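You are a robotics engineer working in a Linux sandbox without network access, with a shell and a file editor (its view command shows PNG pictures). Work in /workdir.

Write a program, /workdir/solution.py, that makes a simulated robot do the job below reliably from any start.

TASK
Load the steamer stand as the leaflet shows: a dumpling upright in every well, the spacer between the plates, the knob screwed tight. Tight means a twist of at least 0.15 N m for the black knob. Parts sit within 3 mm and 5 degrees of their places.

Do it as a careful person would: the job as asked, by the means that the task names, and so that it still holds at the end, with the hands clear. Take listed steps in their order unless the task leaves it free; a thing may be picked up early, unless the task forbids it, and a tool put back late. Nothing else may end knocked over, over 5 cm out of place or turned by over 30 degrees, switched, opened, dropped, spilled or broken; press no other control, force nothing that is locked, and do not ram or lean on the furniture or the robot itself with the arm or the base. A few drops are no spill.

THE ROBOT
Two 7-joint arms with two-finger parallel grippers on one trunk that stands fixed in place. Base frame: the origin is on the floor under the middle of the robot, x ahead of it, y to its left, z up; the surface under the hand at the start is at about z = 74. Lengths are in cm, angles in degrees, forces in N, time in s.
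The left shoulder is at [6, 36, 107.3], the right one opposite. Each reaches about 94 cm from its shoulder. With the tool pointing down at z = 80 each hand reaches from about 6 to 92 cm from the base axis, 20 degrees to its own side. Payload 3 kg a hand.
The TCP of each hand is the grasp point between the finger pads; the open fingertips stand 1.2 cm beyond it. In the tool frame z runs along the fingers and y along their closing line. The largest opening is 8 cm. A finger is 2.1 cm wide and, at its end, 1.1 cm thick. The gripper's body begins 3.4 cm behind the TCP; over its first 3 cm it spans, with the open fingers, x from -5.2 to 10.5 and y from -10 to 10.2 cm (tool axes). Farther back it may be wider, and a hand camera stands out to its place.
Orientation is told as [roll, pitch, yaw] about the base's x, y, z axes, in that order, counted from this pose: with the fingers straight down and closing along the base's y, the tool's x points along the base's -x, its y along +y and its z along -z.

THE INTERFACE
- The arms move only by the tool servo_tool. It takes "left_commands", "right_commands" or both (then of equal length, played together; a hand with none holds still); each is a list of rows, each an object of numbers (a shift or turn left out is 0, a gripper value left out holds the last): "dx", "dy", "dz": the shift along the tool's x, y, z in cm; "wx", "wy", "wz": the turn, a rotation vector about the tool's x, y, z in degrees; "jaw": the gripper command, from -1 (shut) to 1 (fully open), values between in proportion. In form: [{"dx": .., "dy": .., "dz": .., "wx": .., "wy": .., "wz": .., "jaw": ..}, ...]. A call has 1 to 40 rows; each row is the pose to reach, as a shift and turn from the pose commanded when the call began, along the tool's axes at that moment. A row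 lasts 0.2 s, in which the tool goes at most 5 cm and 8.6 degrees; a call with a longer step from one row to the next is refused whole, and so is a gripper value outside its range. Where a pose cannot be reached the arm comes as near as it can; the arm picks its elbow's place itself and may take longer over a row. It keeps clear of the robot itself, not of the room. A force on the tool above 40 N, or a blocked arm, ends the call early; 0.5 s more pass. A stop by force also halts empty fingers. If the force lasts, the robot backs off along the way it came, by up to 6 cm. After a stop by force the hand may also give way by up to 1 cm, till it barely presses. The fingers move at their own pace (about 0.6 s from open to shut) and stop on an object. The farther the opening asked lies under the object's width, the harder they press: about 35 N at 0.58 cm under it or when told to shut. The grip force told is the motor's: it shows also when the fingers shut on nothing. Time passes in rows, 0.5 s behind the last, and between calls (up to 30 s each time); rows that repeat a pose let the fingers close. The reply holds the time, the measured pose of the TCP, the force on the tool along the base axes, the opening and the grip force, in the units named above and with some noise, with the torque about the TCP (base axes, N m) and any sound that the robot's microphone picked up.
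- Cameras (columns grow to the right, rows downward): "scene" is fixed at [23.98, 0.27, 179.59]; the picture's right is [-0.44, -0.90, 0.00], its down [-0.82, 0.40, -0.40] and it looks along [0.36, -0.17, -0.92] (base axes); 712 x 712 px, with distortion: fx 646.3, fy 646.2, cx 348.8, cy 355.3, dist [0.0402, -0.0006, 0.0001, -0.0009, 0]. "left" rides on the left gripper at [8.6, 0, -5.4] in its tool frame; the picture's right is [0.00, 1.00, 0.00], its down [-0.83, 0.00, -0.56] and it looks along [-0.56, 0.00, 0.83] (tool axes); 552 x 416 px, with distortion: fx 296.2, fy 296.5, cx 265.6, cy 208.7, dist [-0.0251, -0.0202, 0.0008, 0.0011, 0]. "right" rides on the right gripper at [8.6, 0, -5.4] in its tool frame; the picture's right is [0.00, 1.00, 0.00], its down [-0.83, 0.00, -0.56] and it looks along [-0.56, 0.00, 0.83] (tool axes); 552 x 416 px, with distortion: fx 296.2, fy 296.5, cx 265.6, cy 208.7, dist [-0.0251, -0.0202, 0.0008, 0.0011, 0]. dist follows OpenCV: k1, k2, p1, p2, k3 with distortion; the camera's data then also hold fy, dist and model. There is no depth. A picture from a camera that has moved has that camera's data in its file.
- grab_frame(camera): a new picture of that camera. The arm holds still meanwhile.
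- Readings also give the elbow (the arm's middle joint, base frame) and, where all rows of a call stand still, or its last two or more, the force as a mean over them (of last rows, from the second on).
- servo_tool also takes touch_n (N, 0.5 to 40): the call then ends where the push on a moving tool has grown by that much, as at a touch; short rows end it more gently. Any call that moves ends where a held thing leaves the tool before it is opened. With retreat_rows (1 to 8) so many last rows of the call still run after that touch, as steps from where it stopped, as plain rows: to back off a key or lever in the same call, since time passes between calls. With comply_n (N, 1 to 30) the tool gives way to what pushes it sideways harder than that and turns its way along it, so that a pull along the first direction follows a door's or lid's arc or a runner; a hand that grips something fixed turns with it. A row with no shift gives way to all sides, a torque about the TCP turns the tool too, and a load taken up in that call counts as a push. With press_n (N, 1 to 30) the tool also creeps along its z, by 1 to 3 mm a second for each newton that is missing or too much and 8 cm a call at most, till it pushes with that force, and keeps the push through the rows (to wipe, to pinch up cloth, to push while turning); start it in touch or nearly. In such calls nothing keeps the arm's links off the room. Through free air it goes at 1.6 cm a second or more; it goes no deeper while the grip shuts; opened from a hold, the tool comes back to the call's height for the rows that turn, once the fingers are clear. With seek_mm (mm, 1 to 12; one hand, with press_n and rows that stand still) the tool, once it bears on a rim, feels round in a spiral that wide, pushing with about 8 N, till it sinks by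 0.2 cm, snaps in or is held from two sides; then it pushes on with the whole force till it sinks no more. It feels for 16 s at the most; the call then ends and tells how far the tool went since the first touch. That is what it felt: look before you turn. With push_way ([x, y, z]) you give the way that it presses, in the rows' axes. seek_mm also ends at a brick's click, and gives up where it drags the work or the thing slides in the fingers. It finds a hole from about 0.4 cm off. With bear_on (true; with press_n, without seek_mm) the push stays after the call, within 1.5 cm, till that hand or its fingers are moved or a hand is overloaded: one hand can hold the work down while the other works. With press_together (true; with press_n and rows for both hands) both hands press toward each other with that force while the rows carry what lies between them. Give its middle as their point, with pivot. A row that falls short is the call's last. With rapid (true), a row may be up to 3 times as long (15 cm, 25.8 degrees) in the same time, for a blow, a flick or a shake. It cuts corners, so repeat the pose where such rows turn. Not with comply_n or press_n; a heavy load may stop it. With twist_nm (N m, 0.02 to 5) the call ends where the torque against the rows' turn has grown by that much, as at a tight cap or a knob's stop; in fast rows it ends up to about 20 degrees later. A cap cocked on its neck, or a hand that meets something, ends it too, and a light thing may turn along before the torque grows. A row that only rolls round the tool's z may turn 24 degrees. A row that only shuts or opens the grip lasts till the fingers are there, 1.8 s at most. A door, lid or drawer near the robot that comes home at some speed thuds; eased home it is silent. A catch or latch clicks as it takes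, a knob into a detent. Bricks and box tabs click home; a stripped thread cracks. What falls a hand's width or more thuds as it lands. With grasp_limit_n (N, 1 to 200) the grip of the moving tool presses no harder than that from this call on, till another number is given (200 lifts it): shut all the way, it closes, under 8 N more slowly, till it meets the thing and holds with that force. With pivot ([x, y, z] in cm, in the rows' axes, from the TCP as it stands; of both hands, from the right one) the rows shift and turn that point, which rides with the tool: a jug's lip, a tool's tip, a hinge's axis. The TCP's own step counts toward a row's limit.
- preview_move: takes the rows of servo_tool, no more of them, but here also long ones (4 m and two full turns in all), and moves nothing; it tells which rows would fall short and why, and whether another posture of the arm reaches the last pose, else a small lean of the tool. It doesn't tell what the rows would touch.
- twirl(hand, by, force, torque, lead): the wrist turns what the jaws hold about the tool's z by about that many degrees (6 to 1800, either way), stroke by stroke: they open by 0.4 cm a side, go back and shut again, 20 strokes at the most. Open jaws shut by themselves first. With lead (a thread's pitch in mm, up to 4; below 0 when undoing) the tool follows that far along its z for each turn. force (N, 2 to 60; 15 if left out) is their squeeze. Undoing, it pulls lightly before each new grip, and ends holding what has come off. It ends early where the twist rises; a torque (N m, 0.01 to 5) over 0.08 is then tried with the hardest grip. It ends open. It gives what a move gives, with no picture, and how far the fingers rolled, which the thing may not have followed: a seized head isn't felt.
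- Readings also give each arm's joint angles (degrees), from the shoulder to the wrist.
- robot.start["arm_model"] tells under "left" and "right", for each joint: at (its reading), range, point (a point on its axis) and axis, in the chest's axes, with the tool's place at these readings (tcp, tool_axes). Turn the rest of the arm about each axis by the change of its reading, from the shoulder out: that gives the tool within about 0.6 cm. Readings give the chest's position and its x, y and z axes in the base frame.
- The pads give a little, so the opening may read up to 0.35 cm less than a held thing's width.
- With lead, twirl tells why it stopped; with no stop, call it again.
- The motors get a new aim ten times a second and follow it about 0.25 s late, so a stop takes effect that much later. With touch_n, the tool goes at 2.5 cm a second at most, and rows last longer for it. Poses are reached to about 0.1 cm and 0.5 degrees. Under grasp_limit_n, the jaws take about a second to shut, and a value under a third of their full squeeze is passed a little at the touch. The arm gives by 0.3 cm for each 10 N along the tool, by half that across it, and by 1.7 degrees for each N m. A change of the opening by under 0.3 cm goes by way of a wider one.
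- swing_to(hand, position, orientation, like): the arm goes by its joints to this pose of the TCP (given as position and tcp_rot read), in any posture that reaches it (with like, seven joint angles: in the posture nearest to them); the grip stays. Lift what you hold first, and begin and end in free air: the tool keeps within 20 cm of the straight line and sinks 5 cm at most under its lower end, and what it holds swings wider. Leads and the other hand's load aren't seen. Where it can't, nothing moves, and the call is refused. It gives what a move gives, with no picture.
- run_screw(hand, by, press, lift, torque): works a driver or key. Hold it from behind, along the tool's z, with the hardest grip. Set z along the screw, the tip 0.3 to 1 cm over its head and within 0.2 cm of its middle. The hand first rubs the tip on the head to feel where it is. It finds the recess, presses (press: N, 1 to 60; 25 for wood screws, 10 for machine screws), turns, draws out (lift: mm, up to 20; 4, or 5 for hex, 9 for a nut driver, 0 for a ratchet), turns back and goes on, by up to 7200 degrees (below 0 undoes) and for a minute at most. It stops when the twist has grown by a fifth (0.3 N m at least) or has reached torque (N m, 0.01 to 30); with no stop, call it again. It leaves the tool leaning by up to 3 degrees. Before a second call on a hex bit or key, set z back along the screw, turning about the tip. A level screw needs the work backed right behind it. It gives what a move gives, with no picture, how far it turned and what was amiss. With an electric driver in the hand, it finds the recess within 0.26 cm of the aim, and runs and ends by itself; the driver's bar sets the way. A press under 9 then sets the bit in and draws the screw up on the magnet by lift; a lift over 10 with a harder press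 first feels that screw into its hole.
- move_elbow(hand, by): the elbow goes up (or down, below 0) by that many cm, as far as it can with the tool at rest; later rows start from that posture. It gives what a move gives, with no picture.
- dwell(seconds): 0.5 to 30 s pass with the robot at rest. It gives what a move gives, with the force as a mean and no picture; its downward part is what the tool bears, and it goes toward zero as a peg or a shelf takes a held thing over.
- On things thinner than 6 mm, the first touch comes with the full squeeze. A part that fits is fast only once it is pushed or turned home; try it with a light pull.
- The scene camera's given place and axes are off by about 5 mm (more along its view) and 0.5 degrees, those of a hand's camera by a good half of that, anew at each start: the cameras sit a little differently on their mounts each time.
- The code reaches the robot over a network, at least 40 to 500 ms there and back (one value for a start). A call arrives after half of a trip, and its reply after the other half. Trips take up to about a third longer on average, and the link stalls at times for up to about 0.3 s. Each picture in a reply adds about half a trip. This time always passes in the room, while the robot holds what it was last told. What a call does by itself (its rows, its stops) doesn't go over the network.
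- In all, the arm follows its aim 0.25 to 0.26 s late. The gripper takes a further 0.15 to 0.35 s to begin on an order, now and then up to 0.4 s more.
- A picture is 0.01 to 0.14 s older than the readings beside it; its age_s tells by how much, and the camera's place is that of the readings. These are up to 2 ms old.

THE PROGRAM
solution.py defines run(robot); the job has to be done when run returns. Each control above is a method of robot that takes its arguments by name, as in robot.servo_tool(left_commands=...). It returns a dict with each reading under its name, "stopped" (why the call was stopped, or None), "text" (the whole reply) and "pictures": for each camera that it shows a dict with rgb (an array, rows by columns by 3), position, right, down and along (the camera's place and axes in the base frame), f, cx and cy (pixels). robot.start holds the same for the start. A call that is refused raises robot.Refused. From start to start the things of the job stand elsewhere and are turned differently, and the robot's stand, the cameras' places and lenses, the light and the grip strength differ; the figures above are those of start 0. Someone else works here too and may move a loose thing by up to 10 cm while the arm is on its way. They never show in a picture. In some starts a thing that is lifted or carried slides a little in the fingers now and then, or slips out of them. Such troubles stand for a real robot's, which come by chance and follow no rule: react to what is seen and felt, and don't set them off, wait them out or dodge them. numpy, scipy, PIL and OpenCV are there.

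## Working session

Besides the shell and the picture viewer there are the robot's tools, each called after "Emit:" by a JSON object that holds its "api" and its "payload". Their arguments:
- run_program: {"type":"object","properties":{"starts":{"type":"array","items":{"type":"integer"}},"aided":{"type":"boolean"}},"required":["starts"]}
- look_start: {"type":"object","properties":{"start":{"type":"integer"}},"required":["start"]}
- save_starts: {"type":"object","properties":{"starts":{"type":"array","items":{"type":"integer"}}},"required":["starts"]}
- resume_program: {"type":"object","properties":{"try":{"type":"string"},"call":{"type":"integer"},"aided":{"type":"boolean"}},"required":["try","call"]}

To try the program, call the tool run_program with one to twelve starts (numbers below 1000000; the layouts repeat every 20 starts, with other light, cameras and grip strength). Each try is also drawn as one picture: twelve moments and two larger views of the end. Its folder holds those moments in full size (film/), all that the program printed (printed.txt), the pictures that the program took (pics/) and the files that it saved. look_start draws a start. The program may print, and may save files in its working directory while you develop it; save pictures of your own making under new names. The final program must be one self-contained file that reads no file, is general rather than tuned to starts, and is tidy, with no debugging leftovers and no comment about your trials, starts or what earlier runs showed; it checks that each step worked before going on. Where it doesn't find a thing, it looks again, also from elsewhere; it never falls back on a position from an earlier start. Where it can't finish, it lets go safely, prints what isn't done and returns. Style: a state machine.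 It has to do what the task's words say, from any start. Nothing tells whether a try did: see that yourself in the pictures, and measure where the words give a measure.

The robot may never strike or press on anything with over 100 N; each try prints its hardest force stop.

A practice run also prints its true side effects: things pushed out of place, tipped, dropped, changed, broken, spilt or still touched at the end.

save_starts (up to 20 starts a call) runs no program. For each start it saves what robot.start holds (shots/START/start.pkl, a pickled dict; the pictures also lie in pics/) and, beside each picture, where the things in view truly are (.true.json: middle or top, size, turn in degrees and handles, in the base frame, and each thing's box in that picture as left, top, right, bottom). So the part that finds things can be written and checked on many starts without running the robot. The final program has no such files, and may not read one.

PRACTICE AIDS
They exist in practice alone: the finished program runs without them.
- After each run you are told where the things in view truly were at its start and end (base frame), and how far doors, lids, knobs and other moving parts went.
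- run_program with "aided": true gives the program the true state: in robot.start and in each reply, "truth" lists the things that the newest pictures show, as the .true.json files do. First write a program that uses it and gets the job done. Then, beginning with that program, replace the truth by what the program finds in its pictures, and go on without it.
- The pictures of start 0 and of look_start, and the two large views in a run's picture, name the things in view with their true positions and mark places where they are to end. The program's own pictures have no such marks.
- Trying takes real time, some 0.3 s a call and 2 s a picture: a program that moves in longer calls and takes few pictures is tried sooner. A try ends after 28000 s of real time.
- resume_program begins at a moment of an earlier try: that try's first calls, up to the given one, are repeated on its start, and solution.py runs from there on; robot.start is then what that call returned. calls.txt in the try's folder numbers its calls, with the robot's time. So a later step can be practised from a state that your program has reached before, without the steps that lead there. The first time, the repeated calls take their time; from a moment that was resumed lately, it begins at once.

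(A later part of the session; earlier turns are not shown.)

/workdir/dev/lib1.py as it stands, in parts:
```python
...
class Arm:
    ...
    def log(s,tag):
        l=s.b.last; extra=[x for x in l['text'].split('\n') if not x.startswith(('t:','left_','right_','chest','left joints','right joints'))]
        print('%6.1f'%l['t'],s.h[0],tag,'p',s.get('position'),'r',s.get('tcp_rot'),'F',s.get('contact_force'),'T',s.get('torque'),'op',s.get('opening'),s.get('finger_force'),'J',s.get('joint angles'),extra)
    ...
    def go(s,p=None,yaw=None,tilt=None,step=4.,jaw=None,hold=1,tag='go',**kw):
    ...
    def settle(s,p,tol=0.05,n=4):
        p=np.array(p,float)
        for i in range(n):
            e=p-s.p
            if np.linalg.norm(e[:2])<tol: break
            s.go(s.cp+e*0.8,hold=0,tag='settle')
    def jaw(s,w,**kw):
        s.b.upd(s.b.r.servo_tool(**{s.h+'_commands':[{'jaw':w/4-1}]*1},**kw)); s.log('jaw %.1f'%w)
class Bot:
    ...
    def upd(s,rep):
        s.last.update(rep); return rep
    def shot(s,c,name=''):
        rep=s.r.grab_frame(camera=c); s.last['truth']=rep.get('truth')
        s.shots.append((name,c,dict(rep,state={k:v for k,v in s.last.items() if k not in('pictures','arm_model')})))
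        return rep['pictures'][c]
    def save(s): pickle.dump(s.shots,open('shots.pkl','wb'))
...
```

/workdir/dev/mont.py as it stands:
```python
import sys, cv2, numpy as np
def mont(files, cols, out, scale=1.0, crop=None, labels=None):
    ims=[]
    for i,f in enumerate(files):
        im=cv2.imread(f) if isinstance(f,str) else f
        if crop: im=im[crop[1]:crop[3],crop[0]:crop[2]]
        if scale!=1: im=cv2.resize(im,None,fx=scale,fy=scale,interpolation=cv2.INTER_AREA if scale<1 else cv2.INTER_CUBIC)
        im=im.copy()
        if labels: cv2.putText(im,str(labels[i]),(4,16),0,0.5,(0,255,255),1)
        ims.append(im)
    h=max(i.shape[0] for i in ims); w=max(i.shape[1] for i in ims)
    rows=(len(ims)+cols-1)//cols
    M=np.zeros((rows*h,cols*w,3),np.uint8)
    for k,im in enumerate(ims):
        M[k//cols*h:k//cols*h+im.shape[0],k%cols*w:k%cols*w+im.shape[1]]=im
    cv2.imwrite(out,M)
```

```bash
cd /workdir; cut -c1-170 runs/010_start3/printed.txt | grep -v 'TRUE steamer plate'; tail -3 runs/010_start3/calls.txt
```

```text
 528.0 l go [55.8 -2.6 89. ] p [55.84, -2.58, 88.97] r [-0.2, -0.2, -179.9] F [0.3, 0.5, -0.1] T [0.02, 0.01, 0.0] op 4.82 0.1 J [3.3, 33.4, 37.5, 107.9, -26.9, 48.0, -12
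 537.0 l go [55.8 -2.6 89. ] p [55.86, -2.58, 88.95] r [0.4, 0.1, 70.0] F [0.3, 0.8, 0.5] T [-0.02, 0.0, 0.01] op 4.82 0.0 J [42.7, 27.3, -5.4, 108.8, 3.9, 44.3, 105.1] [
 538.1 l settle [55.75 -2.62 89.04] p [55.79, -2.62, 88.96] r [0.4, 0.1, 69.9] F [0.1, 0.4, 0.4] T [0.03, 0.0, 0.0] op 4.82 0.1 J [42.8, 27.3, -5.3, 109.0, 3.8, 44.3, 105
 539.8 l jaw 0.0 p [55.76, -2.6, 88.95] r [0.3, 0.1, 69.9] F [-1.4, 0.7, -0.2] T [-0.06, -0.07, -0.02] op 3.0 28.8 J [42.8, 27.2, -5.3, 109.1, 3.8, 44.1, 105.2] ['stops s
      TRUE black knob [55.7, -2.7, 88.1] yaw -94.0 tilt 0 [86.7, 89.6]
      TRUE steamer stand [55.7, -2.7, 81.4] yaw -93.0 tilt 0 [75.0, 87.8]
 545.8 l turn p [55.78, -2.56, 88.91] r [0.0, 0.0, -90.1] F [-0.2, -0.9, -0.8] T [0.04, -0.14, -0.03] op 3.0 29.1 J [17.2, 29.0, 22.0, 109.0, -14.9, 44.9, -42.7] ['stops 
      TRUE black knob [55.8, -2.5, 88.1] yaw 106.0 tilt 0 [86.6, 89.6]
      TRUE steamer stand [55.8, -2.5, 81.4] yaw -96.0 tilt 0 [75.0, 87.9]
 549.4 l press p [55.83, -2.73, 88.87] r [0.1, -0.1, -90.0] F [-5.9, 4.7, 19.5] T [0.13, 0.11, -0.03] op 3.0 28.6 J [17.3, 29.3, 21.9, 108.6, -14.9, 44.8, -42.6] ['stops 
 551.3 l turn p [55.84, -2.74, 88.86] r [0.1, -0.2, -99.9] F [-5.6, 2.4, 20.6] T [0.01, -0.01, -0.02] op 3.0 29.6 J [15.7, 29.6, 23.7, 108.6, -16.3, 44.9, -51.6] ['stops 
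 553.3 l turn p [55.83, -2.74, 88.85] r [0.2, -0.2, -110.0] F [-5.9, 2.3, 17.9] T [-0.01, 0.02, 0.01] op 3.0 29.0 J [14.0, 30.0, 25.6, 108.6, -17.6, 45.0, -60.9] ['stops 
      TRUE black knob [55.9, -2.7, 88.1] yaw 86.0 tilt 0 [86.6, 89.5]
      TRUE steamer stand [55.9, -2.7, 81.4] yaw -95.0 tilt 0 [75.0, 87.8]
 556.1 l turn p [55.84, -2.75, 88.85] r [0.2, -0.1, -120.0] F [-5.5, 3.2, 21.9] T [0.01, -0.02, -0.01] op 3.0 28.9 J [12.4, 30.5, 27.4, 108.5, -19.0, 45.3, -70.0] ['stops
 558.0 l turn p [55.83, -2.74, 88.84] r [0.2, 0.2, -129.8] F [-4.6, 3.5, 21.8] T [-0.03, 0.12, -0.01] op 3.0 28.6 J [10.9, 30.9, 29.0, 108.4, -20.6, 45.6, -78.8] ['stops 
      TRUE black knob [55.9, -2.7, 88.1] yaw 66.0 tilt 0 [86.6, 89.5]
      TRUE steamer stand [55.9, -2.7, 81.4] yaw -95.0 tilt 0 [75.0, 87.8]
 560.7 l turn p [55.84, -2.74, 88.84] r [0.2, 0.1, -139.9] F [-3.8, 2.3, 17.2] T [0.02, -0.02, 0.02] op 3.0 29.0 J [9.2, 31.4, 30.9, 108.4, -21.9, 45.9, -88.1] ['stops so
 562.6 l turn p [55.84, -2.74, 88.83] r [0.2, 0.3, -150.0] F [-6.1, 5.6, 20.9] T [-0.02, 0.02, -0.03] op 3.0 28.7 J [7.7, 31.9, 32.6, 108.3, -23.5, 46.2, -97.1] ['stops s
      TRUE black knob [55.9, -2.7, 88.1] yaw 46.0 tilt 0 [86.6, 89.5]
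      TRUE steamer stand [55.9, -2.7, 81.4] yaw -95.0 tilt 0 [75.0, 87.8]
 565.3 l turn p [55.85, -2.73, 88.82] r [0.3, 0.1, -159.9] F [-5.1, 2.8, 20.2] T [0.0, -0.03, -0.03] op 3.0 28.8 J [5.9, 32.6, 34.5, 108.2, -24.7, 46.5, -106.4] ['stops s
 567.2 l turn p [55.86, -2.73, 88.82] r [0.3, 0.2, -170.1] F [-4.5, 3.1, 20.9] T [0.07, 0.0, -0.05] op 3.0 28.9 J [4.4, 33.2, 36.3, 108.1, -26.3, 46.8, -115.6] ['stops so
      TRUE black knob [56.0, -2.7, 88.0] yaw 26.0 tilt 0 [86.6, 89.5]
      TRUE steamer stand [55.9, -2.7, 81.4] yaw -95.0 tilt 0 [75.0, 87.8]
 569.9 l turn p [55.86, -2.71, 88.81] r [0.2, 0.2, -179.9] F [-4.3, 2.8, 19.7] T [0.05, -0.06, 0.04] op 3.0 29.0 J [2.8, 33.9, 38.1, 108.0, -27.7, 47.4, -124.6] ['stops s
 572.0 l turn p [55.87, -2.7, 88.81] r [0.1, 0.2, 170.2] F [-6.8, 4.8, 20.6] T [-0.02, -0.11, 0.04] op 3.0 28.7 J [1.4, 34.6, 39.7, 107.7, -29.3, 48.0, -133.5] ['stops so
      TRUE black knob [56.0, -2.7, 88.0] yaw 6.0 tilt 0 [86.6, 89.5]
      TRUE steamer stand [56.0, -2.7, 81.4] yaw -95.0 tilt 0 [75.0, 87.8]
 574.7 l turn p [55.89, -2.69, 88.8] r [0.0, 0.2, 160.0] F [-4.1, 3.6, 20.7] T [0.06, -0.05, 0.06] op 3.0 29.2 J [-0.1, 35.4, 41.5, 107.6, -30.9, 48.5, -142.8] ['stops so
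 576.6 l turn p [55.9, -2.69, 88.8] r [0.0, 0.2, 150.4] F [-1.0, 2.6, 20.2] T [0.02, -0.07, 0.04] op 3.0 28.9 J [-1.5, 36.2, 43.2, 107.5, -32.4, 49.1, -151.6] ['stops so 
      TRUE black knob [56.0, -2.7, 88.0] yaw -14.0 tilt 0 [86.6, 89.5]
      TRUE steamer stand [56.0, -2.7, 81.4] yaw -95.0 tilt 0 [75.0, 87.8]
242 574.7 s servo_tool
243 576.6 s servo_tool
244 577.2 s grab_frame
```

```bash
cd /workdir; cat > dev/t_knob.py <<'EOF'
def run(robot):
    b=Bot(robot) if 'left_position' in robot.start else None
    if b is None:
        rep=robot.dwell(seconds=0.5); robot.start.update(rep); b=Bot(robot)
    L,R=b.L,b.Rr
    try: job(b,L,R)
    finally: b.save()
def job(b,L,R):
    robot=b.r
    def tell():
        b.shot('right'); b.tell('knob'); b.tell('stand')
    L.yaw=-209.6; L.tilt=0
    L.jaw(4.5)
    L.go([55.95,-2.7,88.9],yaw=-209.6); L.go(yaw=30); L.settle([55.95,-2.7,88.9])
    L.jaw(0,grasp_limit_n=200); tell()
    rep=b.upd(robot.servo_tool(left_commands=[{}]*10,press_n=25)); L.log('press')
    for i in range(20):
        rep=b.upd(robot.servo_tool(left_commands=[{'wz':5},{'wz':10},{'wz':10},{'wz':10},{'wz':10}],press_n=25)); L.log('turn')
        if i%2: tell()
EOF
cat dev/lib1.py dev/t_knob.py > solution.py
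```

```text
(no output)
```

Emit:
{"api": "resume_program", "payload": {"try": "runs/010_start3", "call": 244, "aided": true}}

```text
start 3: the program ran to its end; ended at 645 s after 40 calls; force stops 0; side effects: stand knob is still touched; picture: runs/011_start3/film.png
truly, at the start (base frame, cm): steamer stand middle [56.0, -3.0, 81.4], turned -90.0 degrees; steamer plate middle [69.5, 14.0, 76.8], turned -90.0 degrees; rice dumpling middle [50.0, -19.0, 76.9], turned -90.0 degrees; rice dumpling middle [50.0, -28.5, 76.9], turned -53.0 degrees; rice dumpling middle [50.0, -38.0, 76.9], turned -16.0 degrees; steamer plate middle [53.0, 24.0, 76.8], turned -90.0 degrees; rice dumpling middle [60.0, -19.0, 76.9], turned -90.0 degrees; rice dumpling middle [60.0, -28.5, 76.9], turned -53.0 degrees; rice dumpling middle [60.0, -38.0, 76.9], turned -16.0 degrees; brass spacer middle [72.0, -19.0, 76.1], turned -90.0 degrees; black knob middle [72.0, 32.0, 76.4], turned -90.0 degrees; brown board middle [61.0, -3.0, 74.5], turned -90.0 degrees
truly, at the end (base frame, cm): steamer stand middle [56.5, -2.8, 81.4], turned 153.0 degrees; steamer plate middle [56.5, -2.9, 84.8], turned -142.0 degrees; rice dumpling middle [54.6, -7.1, 79.5], turned 121.0 degrees; rice dumpling middle [61.1, -2.7, 79.5], turned -80.0 degrees; rice dumpling middle [54.0, 1.0, 79.5], turned 77.0 degrees; steamer plate middle [56.5, -2.9, 79.0], turned 154.0 degrees; rice dumpling middle [59.1, -6.7, 85.3], turned -137.0 degrees; rice dumpling middle [58.3, 1.3, 85.3], turned -162.0 degrees; rice dumpling middle [52.2, -3.5, 85.3], turned 158.0 degrees; black knob middle [56.5, -2.8, 88.0], turned -162.0 degrees; brown board middle [61.0, -3.0, 74.5], turned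 -90.0 degrees; steamer stand leaflet middle [92.3, -23.2, 87.3], turned -97.0 degrees
[-0.7, -2.8, 25.3] T [0.25, 0.43, 0.44] op 3.04 28.8 J [16.9, 30.9, 22.6, 107.3, -15.2, 45.3, -42.0] ['stops so far: 3, the hardest at 48 N']
      TRUE black knob [56.1, -2.8, 88.0] yaw -101.0 tilt 0 [86.6, 89.5]
      TRUE steamer stand [56.1, -2.8, 81.4] yaw -148.0 tilt 0 [75.0, 87.8]
 628.4 l turn p [56.09, -2.96, 88.21] r [-0.6, -0.2, -99.2] F [-0.8, -0.5, 24.4] T [0.18, 0.36, 0.48] op 3.04 28.9 J [15.3, 31.2, 24.3, 107.2, -16.7, 45.6, -50.9] ['stops so far: 3, the hardest at 48 N']
 630.4 l turn p [56.09, -2.97, 88.21] r [-0.6, -0.4, -109.3] F [-1.3, -0.9, 25.9] T [0.25, 0.35, 0.38] op 3.04 28.6 J [13.6, 31.7, 26.2, 107.1, -18.1, 45.8, -60.1] ['stops so far: 3, the hardest at 48 N']
      TRUE black knob [56.2, -2.8, 88.0] yaw -120.0 tilt 0 [86.6, 89.5]
      TRUE steamer stand [56.2, -2.8, 81.4] yaw -167.0 tilt 0 [75.0, 87.8]
 633.0 l turn p [56.05, -2.99, 88.21] r [-0.5, -0.1, -119.3] F [-3.2, -0.9, 24.2] T [0.25, 0.33, 0.38] op 3.04 29.4 J [12.2, 32.1, 27.8, 107.1, -19.8, 46.2, -68.9] ['stops so far: 3, the hardest at 48 N']
 635.0 l turn p [56.04, -3.02, 88.2] r [-0.5, 0.0, -129.2] F [-2.6, -0.4, 24.6] T [0.29, 0.22, 0.36] op 3.03 28.9 J [10.7, 32.5, 29.5, 107.0, -21.5, 46.5, -77.7] ['stops so far: 3, the hardest at 48 N']
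      TRUE black knob [56.1, -2.9, 88.0] yaw -139.0 tilt 0 [86.6, 89.5]
      TRUE steamer stand [56.1, -2.9, 81.4] yaw 175.0 tilt 0 [75.0, 87.8]
 637.6 l turn p [56.08, -3.04, 88.2] r [-0.5, 0.2, -139.4] F [-3.4, 1.0, 25.7] T [0.42, 0.08, 0.43] op 3.03 29.2 J [9.3, 33.1, 31.2, 106.8, -23.2, 46.9, -86.7] ['stops so far: 3, the hardest at 48 N']
 639.6 l turn p [56.11, -2.93, 88.22] r [-0.4, 0.3, -149.1] F [-2.1, 1.2, 25.0] T [0.41, 0.06, 0.39] op 3.03 29.8 J [7.7, 33.5, 32.9, 106.9, -24.7, 47.0, -95.5] ['stops so far: 3, the hardest at 48 N']
      TRUE black knob [56.3, -2.8, 88.0] yaw -158.0 tilt 0 [86.6, 89.5]
      TRUE steamer stand [56.3, -2.8, 81.4] yaw 157.0 tilt 0 [75.0, 87.8]
 642.4 l turn p [56.06, -2.94, 88.2] r [-0.4, 0.3, -159.2] F [-1.7, 0.4, 24.6] T [0.41, -0.03, 0.35] op 3.11 28.7 J [6.1, 34.0, 34.7, 107.1, -26.3, 47.2, -104.7] ['stops so far: 3, the hardest at 48 N']
 644.4 l turn p [55.94, -2.95, 88.2] r [-0.4, 0.1, -169.5] F [-7.7, 2.4, 25.1] T [0.67, -0.07, 0.24] op 3.06 28.6 J [4.5, 34.6, 36.6, 107.1, -27.7, 47.7, -114.0] ['stops so far: 3, the hardest at 48 N']
      TRUE black knob [56.5, -2.8, 88.0] yaw -162.0 tilt 0 [86.6, 89.5]
      TRUE steamer stand [56.5, -2.8, 81.4] yaw 153.0 tilt 0 [75.0, 87.8]
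```

```bash
cd /workdir; sed 's/J \[[^]]*\]//' runs/011_start3/printed.txt | cut -c1-200 | grep -v 'TRUE steamer plate'
```

```text
 579.6 l jaw 4.5 p [55.9, -2.69, 88.7] r [0.2, -0.3, 150.1] F [0.1, 0.4, 0.0] T [-0.02, -0.05, -0.02] op 4.5 0.2  ['stops so far: 3, the hardest at 48 N']
 581.0 l go [55.95 -2.7  88.9 ] p [55.85, -2.55, 87.76] r [0.0, -0.7, 150.4] F [0.1, 0.0, -0.6] T [0.02, -0.02, 0.02] op 4.5 0.0  ['stops so far: 3, the hardest at 48 N']
 589.5 l go [55.95 -2.7  88.9 ] p [55.86, -2.59, 87.76] r [0.7, 0.6, 30.0] F [-0.3, 0.2, 0.2] T [0.0, 0.01, 0.01] op 4.5 0.0  ['stops so far: 3, the hardest at 48 N']
 590.6 l settle [56.02 -2.79 89.81] p [55.89, -2.67, 88.64] r [0.6, 0.6, 29.9] F [0.2, 0.2, 0.4] T [0.0, -0.02, 0.01] op 4.5 0.1  ['stops so far: 3, the hardest at 48 N']
 591.9 l settle [56.07 -2.81 90.02] p [55.94, -2.75, 88.86] r [0.7, 0.6, 29.9] F [0.0, 0.2, -0.3] T [0.01, 0.0, 0.04] op 4.5 0.0  ['stops so far: 3, the hardest at 48 N']
 593.1 l settle [56.08 -2.77 90.05] p [55.95, -2.72, 88.83] r [0.7, 0.6, 29.9] F [-0.2, 0.2, -0.6] T [-0.03, 0.02, 0.01] op 4.5 0.2  ['stops so far: 3, the hardest at 48 N']
 595.4 l jaw 0.0 p [56.01, -2.68, 88.87] r [0.7, 0.6, 29.9] F [2.1, 1.2, -0.4] T [0.01, -0.01, -0.03] op 3.01 28.6  ['stops so far: 3, the hardest at 48 N']
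      TRUE black knob [56.0, -2.7, 88.0] yaw -14.0 tilt 0 [86.6, 89.5]
      TRUE steamer stand [56.0, -2.7, 81.4] yaw -95.0 tilt 0 [75.0, 87.8]
 598.9 l press p [56.04, -2.71, 88.86] r [0.3, 0.5, 29.9] F [-5.4, 6.8, 23.9] T [0.04, 0.07, 0.0] op 3.0 29.1  ['stops so far: 3, the hardest at 48 N']
 600.9 l turn p [56.07, -2.75, 88.84] r [0.0, 0.1, 20.4] F [-3.9, 5.6, 24.1] T [0.06, 0.07, 0.13] op 3.0 28.8  ['stops so far: 3, the hardest at 48 N']
 602.8 l turn p [56.16, -2.88, 88.82] r [-0.2, 0.0, 10.5] F [-1.3, 2.7, 25.6] T [0.06, 0.11, 0.28] op 3.01 29.7  ['stops so far: 3, the hardest at 48 N']
      TRUE black knob [56.1, -2.9, 88.0] yaw -32.0 tilt 0 [86.6, 89.5]
      TRUE steamer stand [56.1, -2.9, 81.4] yaw -97.0 tilt 0 [75.0, 87.8]
 605.4 l turn p [56.15, -2.91, 88.72] r [0.0, 0.2, 0.5] F [-1.6, 2.3, 26.7] T [0.05, 0.04, 0.32] op 3.05 29.2  ['stops so far: 3, the hardest at 48 N']
 607.3 l turn p [56.17, -2.92, 88.44] r [-0.4, 0.1, -9.3] F [-3.3, 0.9, 25.1] T [0.09, 0.04, 0.25] op 3.12 29.2  ['stops so far: 3, the hardest at 48 N']
      TRUE black knob [56.1, -2.9, 88.0] yaw -40.0 tilt 0 [86.6, 89.5]
      TRUE steamer stand [56.1, -2.9, 81.4] yaw -97.0 tilt 0 [75.0, 87.8]
 610.0 l turn p [56.15, -2.94, 88.25] r [-0.2, 0.0, -19.6] F [-2.6, 1.3, 25.6] T [0.11, -0.02, 0.16] op 3.05 29.2  ['stops so far: 3, the hardest at 48 N']
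 612.0 l turn p [56.19, -2.98, 88.24] r [-0.4, -0.1, -29.4] F [0.8, 0.2, 24.7] T [-0.14, 0.09, 0.26] op 2.99 28.7  ['stops so far: 3, the hardest at 48 N']
      TRUE black knob [56.1, -2.9, 88.0] yaw -44.0 tilt 0 [86.6, 89.5]
      TRUE steamer stand [56.1, -2.9, 81.4] yaw -97.0 tilt 0 [75.0, 87.8]
 614.6 l turn p [56.21, -3.02, 88.22] r [-0.5, 0.0, -39.4] F [0.5, -1.1, 24.8] T [-0.14, 0.2, 0.45] op 3.03 29.1  ['stops so far: 3, the hardest at 48 N']
 616.6 l turn p [56.21, -3.02, 88.21] r [-0.6, -0.1, -49.2] F [0.4, -1.2, 24.5] T [-0.1, 0.41, 0.55] op 3.03 29.0  ['stops so far: 3, the hardest at 48 N']
      TRUE black knob [56.1, -2.9, 88.0] yaw -61.0 tilt 0 [86.6, 89.5]
      TRUE steamer stand [56.1, -2.9, 81.4] yaw -111.0 tilt 0 [75.0, 87.8]
 619.1 l turn p [56.16, -3.02, 88.2] r [-0.8, -0.2, -59.4] F [0.5, -0.4, 25.8] T [-0.03, 0.28, 0.29] op 3.03 28.8  ['stops so far: 3, the hardest at 48 N']
 621.1 l turn p [56.1, -3.07, 88.2] r [-0.8, -0.1, -69.0] F [-0.2, -2.1, 24.0] T [-0.13, 0.46, 0.53] op 3.03 28.9  ['stops so far: 3, the hardest at 48 N']
      TRUE black knob [56.0, -2.9, 88.0] yaw -81.0 tilt 0 [86.6, 89.5]
      TRUE steamer stand [56.0, -2.9, 81.4] yaw -130.0 tilt 0 [75.0, 87.8]
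 623.7 l turn p [56.14, -3.02, 88.2] r [-0.7, -0.1, -79.3] F [1.4, -2.0, 25.2] T [0.14, 0.63, 0.46] op 3.03 29.0  ['stops so far: 3, the hardest at 48 N']
 625.6 l turn p [56.09, -3.02, 88.2] r [-0.7, -0.2, -89.4] F [-0.7, -2.8, 25.3] T [0.25, 0.43, 0.44] op 3.04 28.8  ['stops so far: 3, the hardest at 48 N']
      TRUE black knob [56.1, -2.8, 88.0] yaw -101.0 tilt 0 [86.6, 89.5]
      TRUE steamer stand [56.1, -2.8, 81.4] yaw -148.0 tilt 0 [75.0, 87.8]
 628.4 l turn p [56.09, -2.96, 88.21] r [-0.6, -0.2, -99.2] F [-0.8, -0.5, 24.4] T [0.18, 0.36, 0.48] op 3.04 28.9  ['stops so far: 3, the hardest at 48 N']
 630.4 l turn p [56.09, -2.97, 88.21] r [-0.6, -0.4, -109.3] F [-1.3, -0.9, 25.9] T [0.25, 0.35, 0.38] op 3.04 28.6  ['stops so far: 3, the hardest at 48 N']
      TRUE black knob [56.2, -2.8, 88.0] yaw -120.0 tilt 0 [86.6, 89.5]
      TRUE steamer stand [56.2, -2.8, 81.4] yaw -167.0 tilt 0 [75.0, 87.8]
 633.0 l turn p [56.05, -2.99, 88.21] r [-0.5, -0.1, -119.3] F [-3.2, -0.9, 24.2] T [0.25, 0.33, 0.38] op 3.04 29.4  ['stops so far: 3, the hardest at 48 N']
 635.0 l turn p [56.04, -3.02, 88.2] r [-0.5, 0.0, -129.2] F [-2.6, -0.4, 24.6] T [0.29, 0.22, 0.36] op 3.03 28.9  ['stops so far: 3, the hardest at 48 N']
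      TRUE black knob [56.1, -2.9, 88.0] yaw -139.0 tilt 0 [86.6, 89.5]
      TRUE steamer stand [56.1, -2.9, 81.4] yaw 175.0 tilt 0 [75.0, 87.8]
 637.6 l turn p [56.08, -3.04, 88.2] r [-0.5, 0.2, -139.4] F [-3.4, 1.0, 25.7] T [0.42, 0.08, 0.43] op 3.03 29.2  ['stops so far: 3, the hardest at 48 N']
 639.6 l turn p [56.11, -2.93, 88.22] r [-0.4, 0.3, -149.1] F [-2.1, 1.2, 25.0] T [0.41, 0.06, 0.39] op 3.03 29.8  ['stops so far: 3, the hardest at 48 N']
      TRUE black knob [56.3, -2.8, 88.0] yaw -158.0 tilt 0 [86.6, 89.5]
      TRUE steamer stand [56.3, -2.8, 81.4] yaw 157.0 tilt 0 [75.0, 87.8]
 642.4 l turn p [56.06, -2.94, 88.2] r [-0.4, 0.3, -159.2] F [-1.7, 0.4, 24.6] T [0.41, -0.03, 0.35] op 3.11 28.7  ['stops so far: 3, the hardest at 48 N']
 644.4 l turn p [55.94, -2.95, 88.2] r [-0.4, 0.1, -169.5] F [-7.7, 2.4, 25.1] T [0.67, -0.07, 0.24] op 3.06 28.6  ['stops so far: 3, the hardest at 48 N']
      TRUE black knob [56.5, -2.8, 88.0] yaw -162.0 tilt 0 [86.6, 89.5]
      TRUE steamer stand [56.5, -2.8, 81.4] yaw 153.0 tilt 0 [75.0, 87.8]
```

```bash
cd /workdir/dev; cat > show.py <<'EOF'
import sys,pickle
from mont import *
def load(run): return pickle.load(open('/workdir/runs/%s/shots.pkl'%run,'rb'))
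def show(S,idx,cols=4,out='a.png',scale=1.0):
    mont([S[i][2]['pictures'][S[i][1]]['rgb'][:,:,::-1] for i in idx],cols,out,scale,labels=['%d %s %s'%(i,S[i][0],S[i][1]) for i in idx])
if __name__=='__main__':
    S=load(sys.argv[1])
    if len(sys.argv)==2: print([(i,s[0],s[1][0]) for i,s in enumerate(S)])
    else: show(S,eval(sys.argv[2]),int(sys.argv[3]) if len(sys.argv)>3 else 3)
EOF
python show.py 005_start3; python show.py 008_start3; python -c "
import pickle
s=pickle.load(open('../shots/0/start.pkl','rb'))
print(s.keys()); print(s['arm_model']); print({k:v for k,v in s['pictures']['left'].items() if k!='rgb'})
for i in range(20):
    s=pickle.load(open('../shots/%d/start.pkl'%i,'rb')); print(i,s['left_position'],s['left_tcp_rot'],s['right_position'],s['right_tcp_rot'])
"; python show.py 008_start3 "[1,2,3,4,5,6,19,20,21]" 3
```

```text
[(0, 'plate', 'l'), (1, 'plate', 'l'), (2, 'plate', 'l'), (3, 'plate', 'l'), (4, 'plate', 'l'), (5, 'plate', 'l'), (6, 'plate', 'l'), (7, 'plate', 'l'), (8, 'plate', 'l'), (9, 'plate', 'l'), (10, 'stand', 'l'), (11, 'stand', 'l'), (12, 'stand', 'l'), (13, 'stand', 'l'), (14, 'stand', 'l'), (15, 'stand', 'l'), (16, 'stand', 'l'), (17, 'knob', 'l'), (18, 'knob', 'l'), (19, 'knob', 'l'), (20, 'knob', 'l'), (21, 'dumpling', 'r'), (22, 'dumpling', 'r'), (23, 'dumpling', 'r'), (24, 'dumpling', 'r'), (25, 'dumpling', 'r'), (26, 'spacer', 'r'), (27, 'spacer', 'r'), (28, 'spacer', 'r'), (29, 'side', 'r'), (30, 'side', 'l'), (31, 'side', 'l')]
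[(0, '', 's'), (1, 'd above', 'r'), (2, 'd pre', 'r'), (3, 'd grip', 'r'), (4, 'd over', 'r'), (5, 'd low', 'r'), (6, 'd done', 'r'), (7, 'd above', 'r'), (8, 'd pre', 'r'), (9, 'd grip', 'r'), (10, 'd over', 'r'), (11, 'd low', 'r'), (12, 'd done', 'r'), (13, 'd above', 'r'), (14, 'd pre', 'r'), (15, 'd grip', 'r'), (16, 'd over', 'r'), (17, 'd low', 'r'), (18, 'd done', 'r'), (19, 's above', 'r'), (20, 's grip', 'r'), (21, 's over', 'r'), (22, 's in', 'r'), (23, 's done', 'r'), (24, 'p2 above', 'l'), (25, 'p2 grip', 'l'), (26, 'p2 over', 'l'), (27, 'p2 over', 'r'), (28, 'p2 in', 'l'), (29, 'p2 down', 'l'), (30, '', 's'), (31, 'd above', 'r'), (32, 'd pre', 'r'), (33, 'd grip', 'r'), (34, 'd over', 'r'), (35, 'd low', 'r'), (36, 'd done', 'r'), (37, 'd above', 'r'), (38, 'd pre', 'r'), (39, 'd grip', 'r'), (40, 'd over', 'r'), (41, 'd low', 'r'), (42, 'd done', 'r'), (43, 'd above', 'r'), (44, 'd pre', 'r'), (45, 'd grip', 'r'), (46, 'd over', 'r'), (47, 'd low', 'r'), (48, 'd done', 'r'), (49, 'k above', 'l'), (50, 'k grip', 'l'), (51, 'k over', 'l'), (52, 'k over', 'r'), (53, 'k on', 'r')]
dict_keys(['stopped', 'text', 't', 'left_position', 'left_tcp_rot', 'left_contact_force', 'left_torque', 'left_opening', 'left_finger_force', 'left_joint angles', 'left_elbow', 'right_position', 'right_tcp_rot', 'right_contact_force', 'right_torque', 'right_opening', 'right_finger_force', 'right_joint angles', 'right_elbow', 'chest position', 'chest axes', 'pictures', 'arm_model'])
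{'left': {'at': [26.74, 16.71, 4.29, 93.99, -1.32, 69.35, 31.32], 'range': [[-164.0, 164.0], [-99.0, 99.0], [-164.0, 164.0], [6.0, 174.0], [-164.0, 164.0], [-33.0, 179.0], [-209.0, 119.0]], 'point': [[6.0, 36.0, 0.0], [6.0, 36.0, 0.0], [14.12, 31.91, 30.27], [20.87, 27.81, 27.9], [54.15, 7.79, 22.07], [54.15, 7.79, 22.07], [61.67, 3.21, 11.37]], 'axis': [[0.0, 0.0, -1.0], [0.4499, 0.8931, 0.0], [-0.2568, 0.1294, -0.9578], [0.5127, 0.8583, -0.0215], [-0.7994, 0.4864, 0.3527], [0.5198, 0.8543, 0.0], [0.0, 0.0, 1.0]], 'slides': [False, False, False, False, False, False, False], 'tcp': [61.67, 3.21, 1.37], 'tool_axes': [[-1.0, 0.0, 0.0], [0.0, 1.0, 0.0], [0.0, 0.0, -1.0]]}, 'right': {'at': [-4.95, -13.83, -0.56, 130.91, -0.15, 62.92, -5.43], 'range': [[-164.0, 164.0], [-99.0, 99.0], [-164.0, 164.0], [6.0, 174.0], [-164.0, 164.0], [-33.0, 179.0], [-209.0, 119.0]], 'point': [[6.0, -36.0, 0.0], [6.0, -36.0, 0.0], [-1.52, -35.35, 30.68], [6.45, -36.12, 32.66], [44.22, -39.73, 22.52], [44.22, -39.73, 22.52], [52.98, -40.56, 11.82]], 'axis': [[0.0, 0.0, 1.0], [0.0862, 0.9963, 0.0], [-0.2381, 0.0206, 0.971], [0.0957, 0.9954, 0.0023], [0.8864, -0.0842, -0.4553], [0.0945, 0.9955, 0.0], [0.0, 0.0, -1.0]], 'slides': [False, False, False, False, False, False, False], 'tcp': [52.98, -40.56, 1.82], 'tool_axes': [[-1.0, 0.0, 0.0], [0.0, 1.0, 0.0], [0.0, 0.0, -1.0]]}}
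{'position': array([ 53.06,   3.2 , 114.11]), 'right': array([4.e-04, 1.e+00, 8.e-04]), 'down': array([ 8.259e-01, -7.000e-04,  5.638e-01]), 'along': array([ 5.638e-01,  5.000e-04, -8.259e-01]), 'f': 296.2, 'cx': 265.6, 'cy': 208.7, 'fy': 296.5, 'dist': array([-0.0251, -0.0202,  0.0008,  0.0011,  0.    ]), 'model': 'radial', 'age_s': 0.031}
0 [61.65, 3.2, 108.67] [0.0, 0.0, 0.0] [52.98, -40.57, 109.13] [0.0, 0.0, 0.0]
1 [53.39, 14.87, 99.49] [0.0, 0.0, 0.0] [57.86, -36.99, 106.7] [0.0, 0.0, 0.0]
2 [52.69, 20.88, 102.72] [0.0, 0.0, 0.0] [50.82, -28.21, 105.64] [0.0, 0.0, 0.0]
3 [40.84, 4.37, 106.39] [0.0, 0.0, 0.0] [51.2, -35.7, 106.89] [0.0, 0.0, 0.0]
4 [61.2, 22.69, 100.27] [0.0, 0.0, 0.0] [55.96, -25.22, 105.78] [0.0, 0.0, 0.0]
5 [59.05, 25.93, 100.14] [0.0, 0.0, 0.0] [59.12, -26.78, 101.61] [0.0, 0.0, 0.0]
6 [53.17, 14.41, 104.49] [0.0, 0.0, 0.0] [50.17, -20.92, 99.59] [0.0, 0.0, 0.0]
7 [51.36, 20.09, 108.14] [0.0, 0.0, 0.1] [59.9, -22.45, 104.26] [0.0, 0.0, 0.1]
8 [41.7, 58.08, 115.1] [0.0, 0.0, 0.0] [49.86, -38.39, 102.97] [0.0, 0.0, 0.0]
9 [52.09, 17.88, 99.62] [0.0, 0.0, 0.0] [66.28, -19.77, 105.79] [0.0, 0.0, 0.0]
10 [61.5, 11.64, 103.95] [0.0, 0.0, 0.0] [52.31, -34.21, 105.99] [0.0, 0.0, 0.0]
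11 [62.75, 23.84, 103.42] [0.0, 0.0, 0.0] [52.27, -28.78, 105.37] [0.0, 0.0, 0.0]
12 [58.62, 13.76, 108.35] [0.0, 0.0, 0.0] [56.72, -28.61, 102.47] [0.0, 0.0, 0.0]
13 [62.77, 13.35, 106.91] [0.0, 0.0, 0.1] [49.72, -40.92, 108.72] [0.0, 0.0, 0.0]
14 [52.29, 20.73, 102.36] [0.0, 0.0, 0.0] [65.79, -17.08, 106.22] [0.0, 0.0, 0.0]
15 [64.93, 22.74, 104.42] [0.0, 0.0, 0.0] [58.32, -31.63, 101.07] [0.0, 0.0, 0.1]
16 [55.3, 20.21, 105.66] [0.0, 0.0, 0.0] [51.46, -24.76, 107.5] [0.0, 0.0, 0.0]
17 [57.28, 10.97, 99.69] [0.0, 0.0, 0.0] [44.69, -26.04, 100.11] [0.0, 0.0, 0.0]
18 [52.81, 10.51, 103.92] [0.0, 0.0, 0.0] [55.92, -36.62, 107.96] [0.0, 0.0, 0.0]
19 [48.82, 18.37, 104.19] [0.0, 0.0, 0.0] [59.17, -23.19, 103.43] [0.0, 0.0, 0.0]
```

View /workdir/dev/a.png

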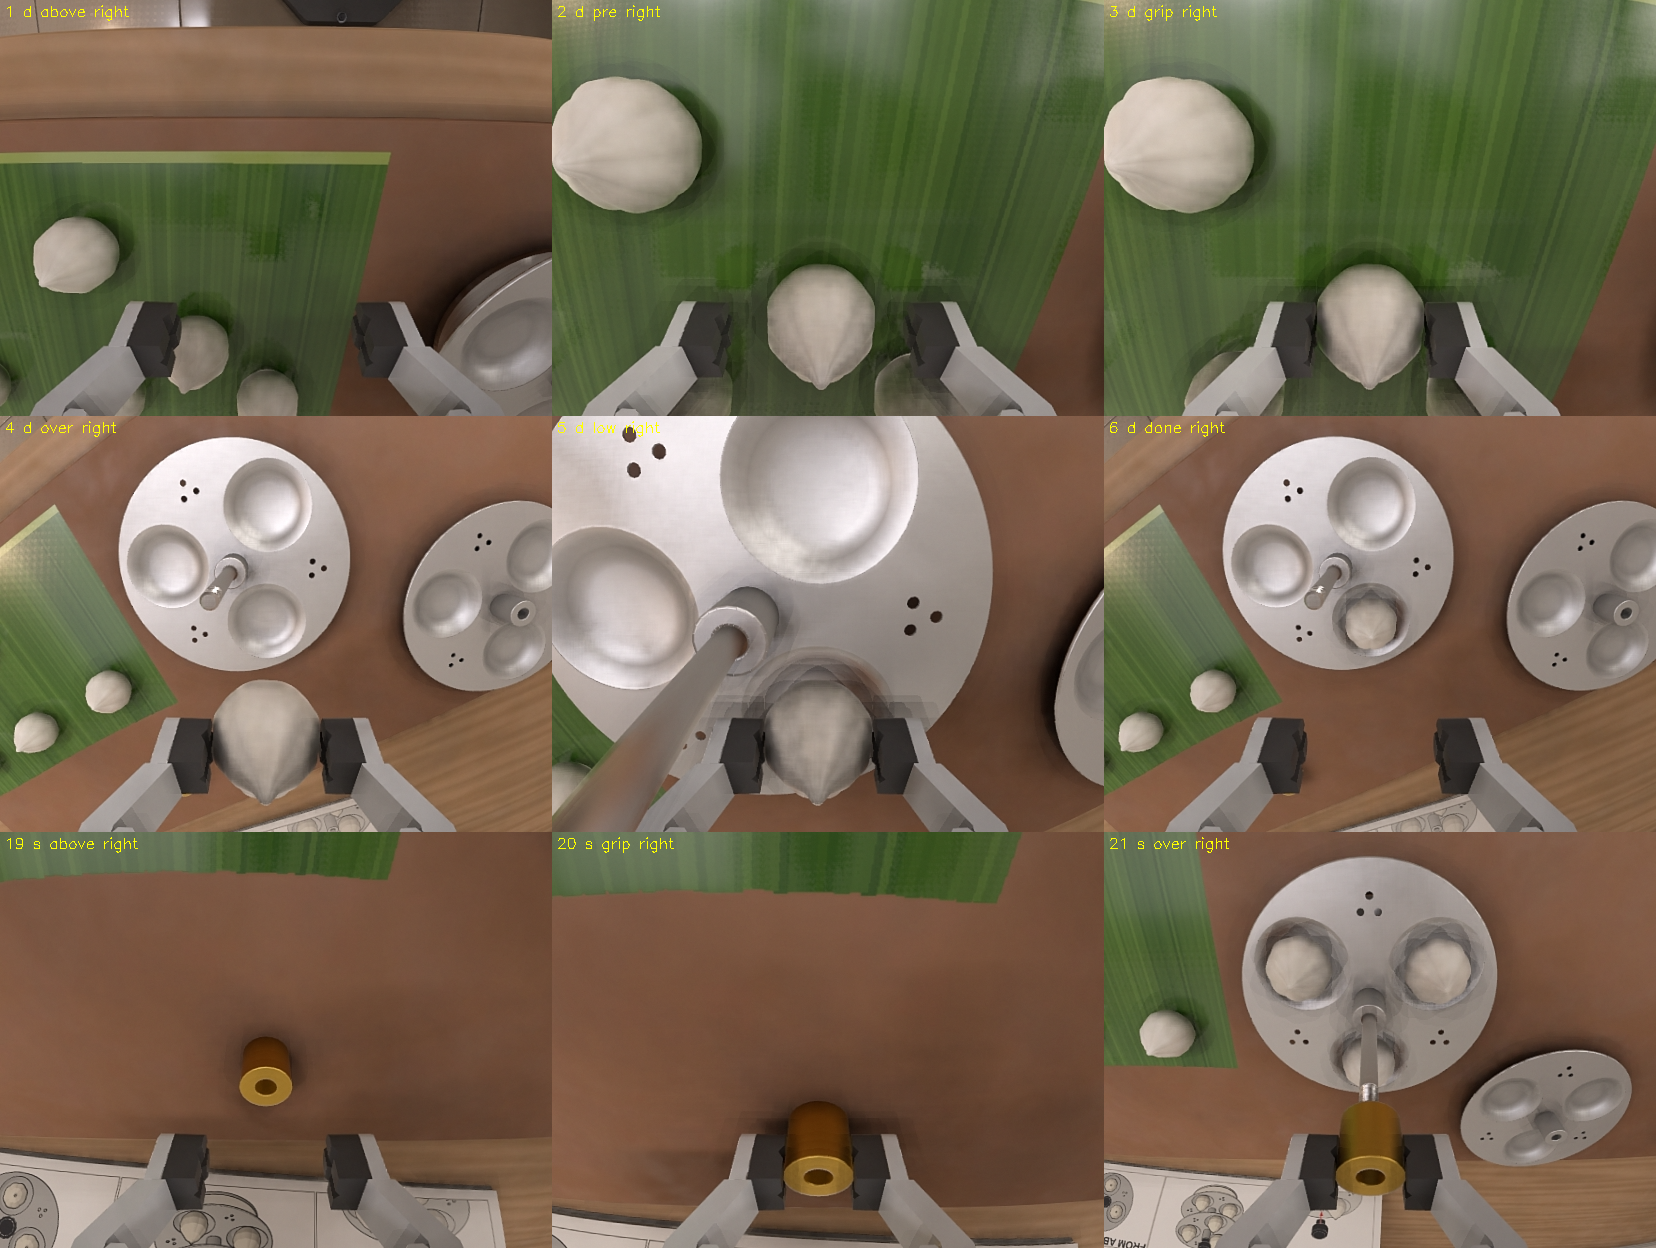

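```bash
cd /workdir/dev; python show.py 008_start3 "[24,25,26,27,34,48,49,50,51,52]" 4; python -c "
from show import *
S=load('005_start3'); show(S,[10,11,12,13,14,15,16,29,30,31,17,18],4,'b.png')"
```

```text
(no output)
```

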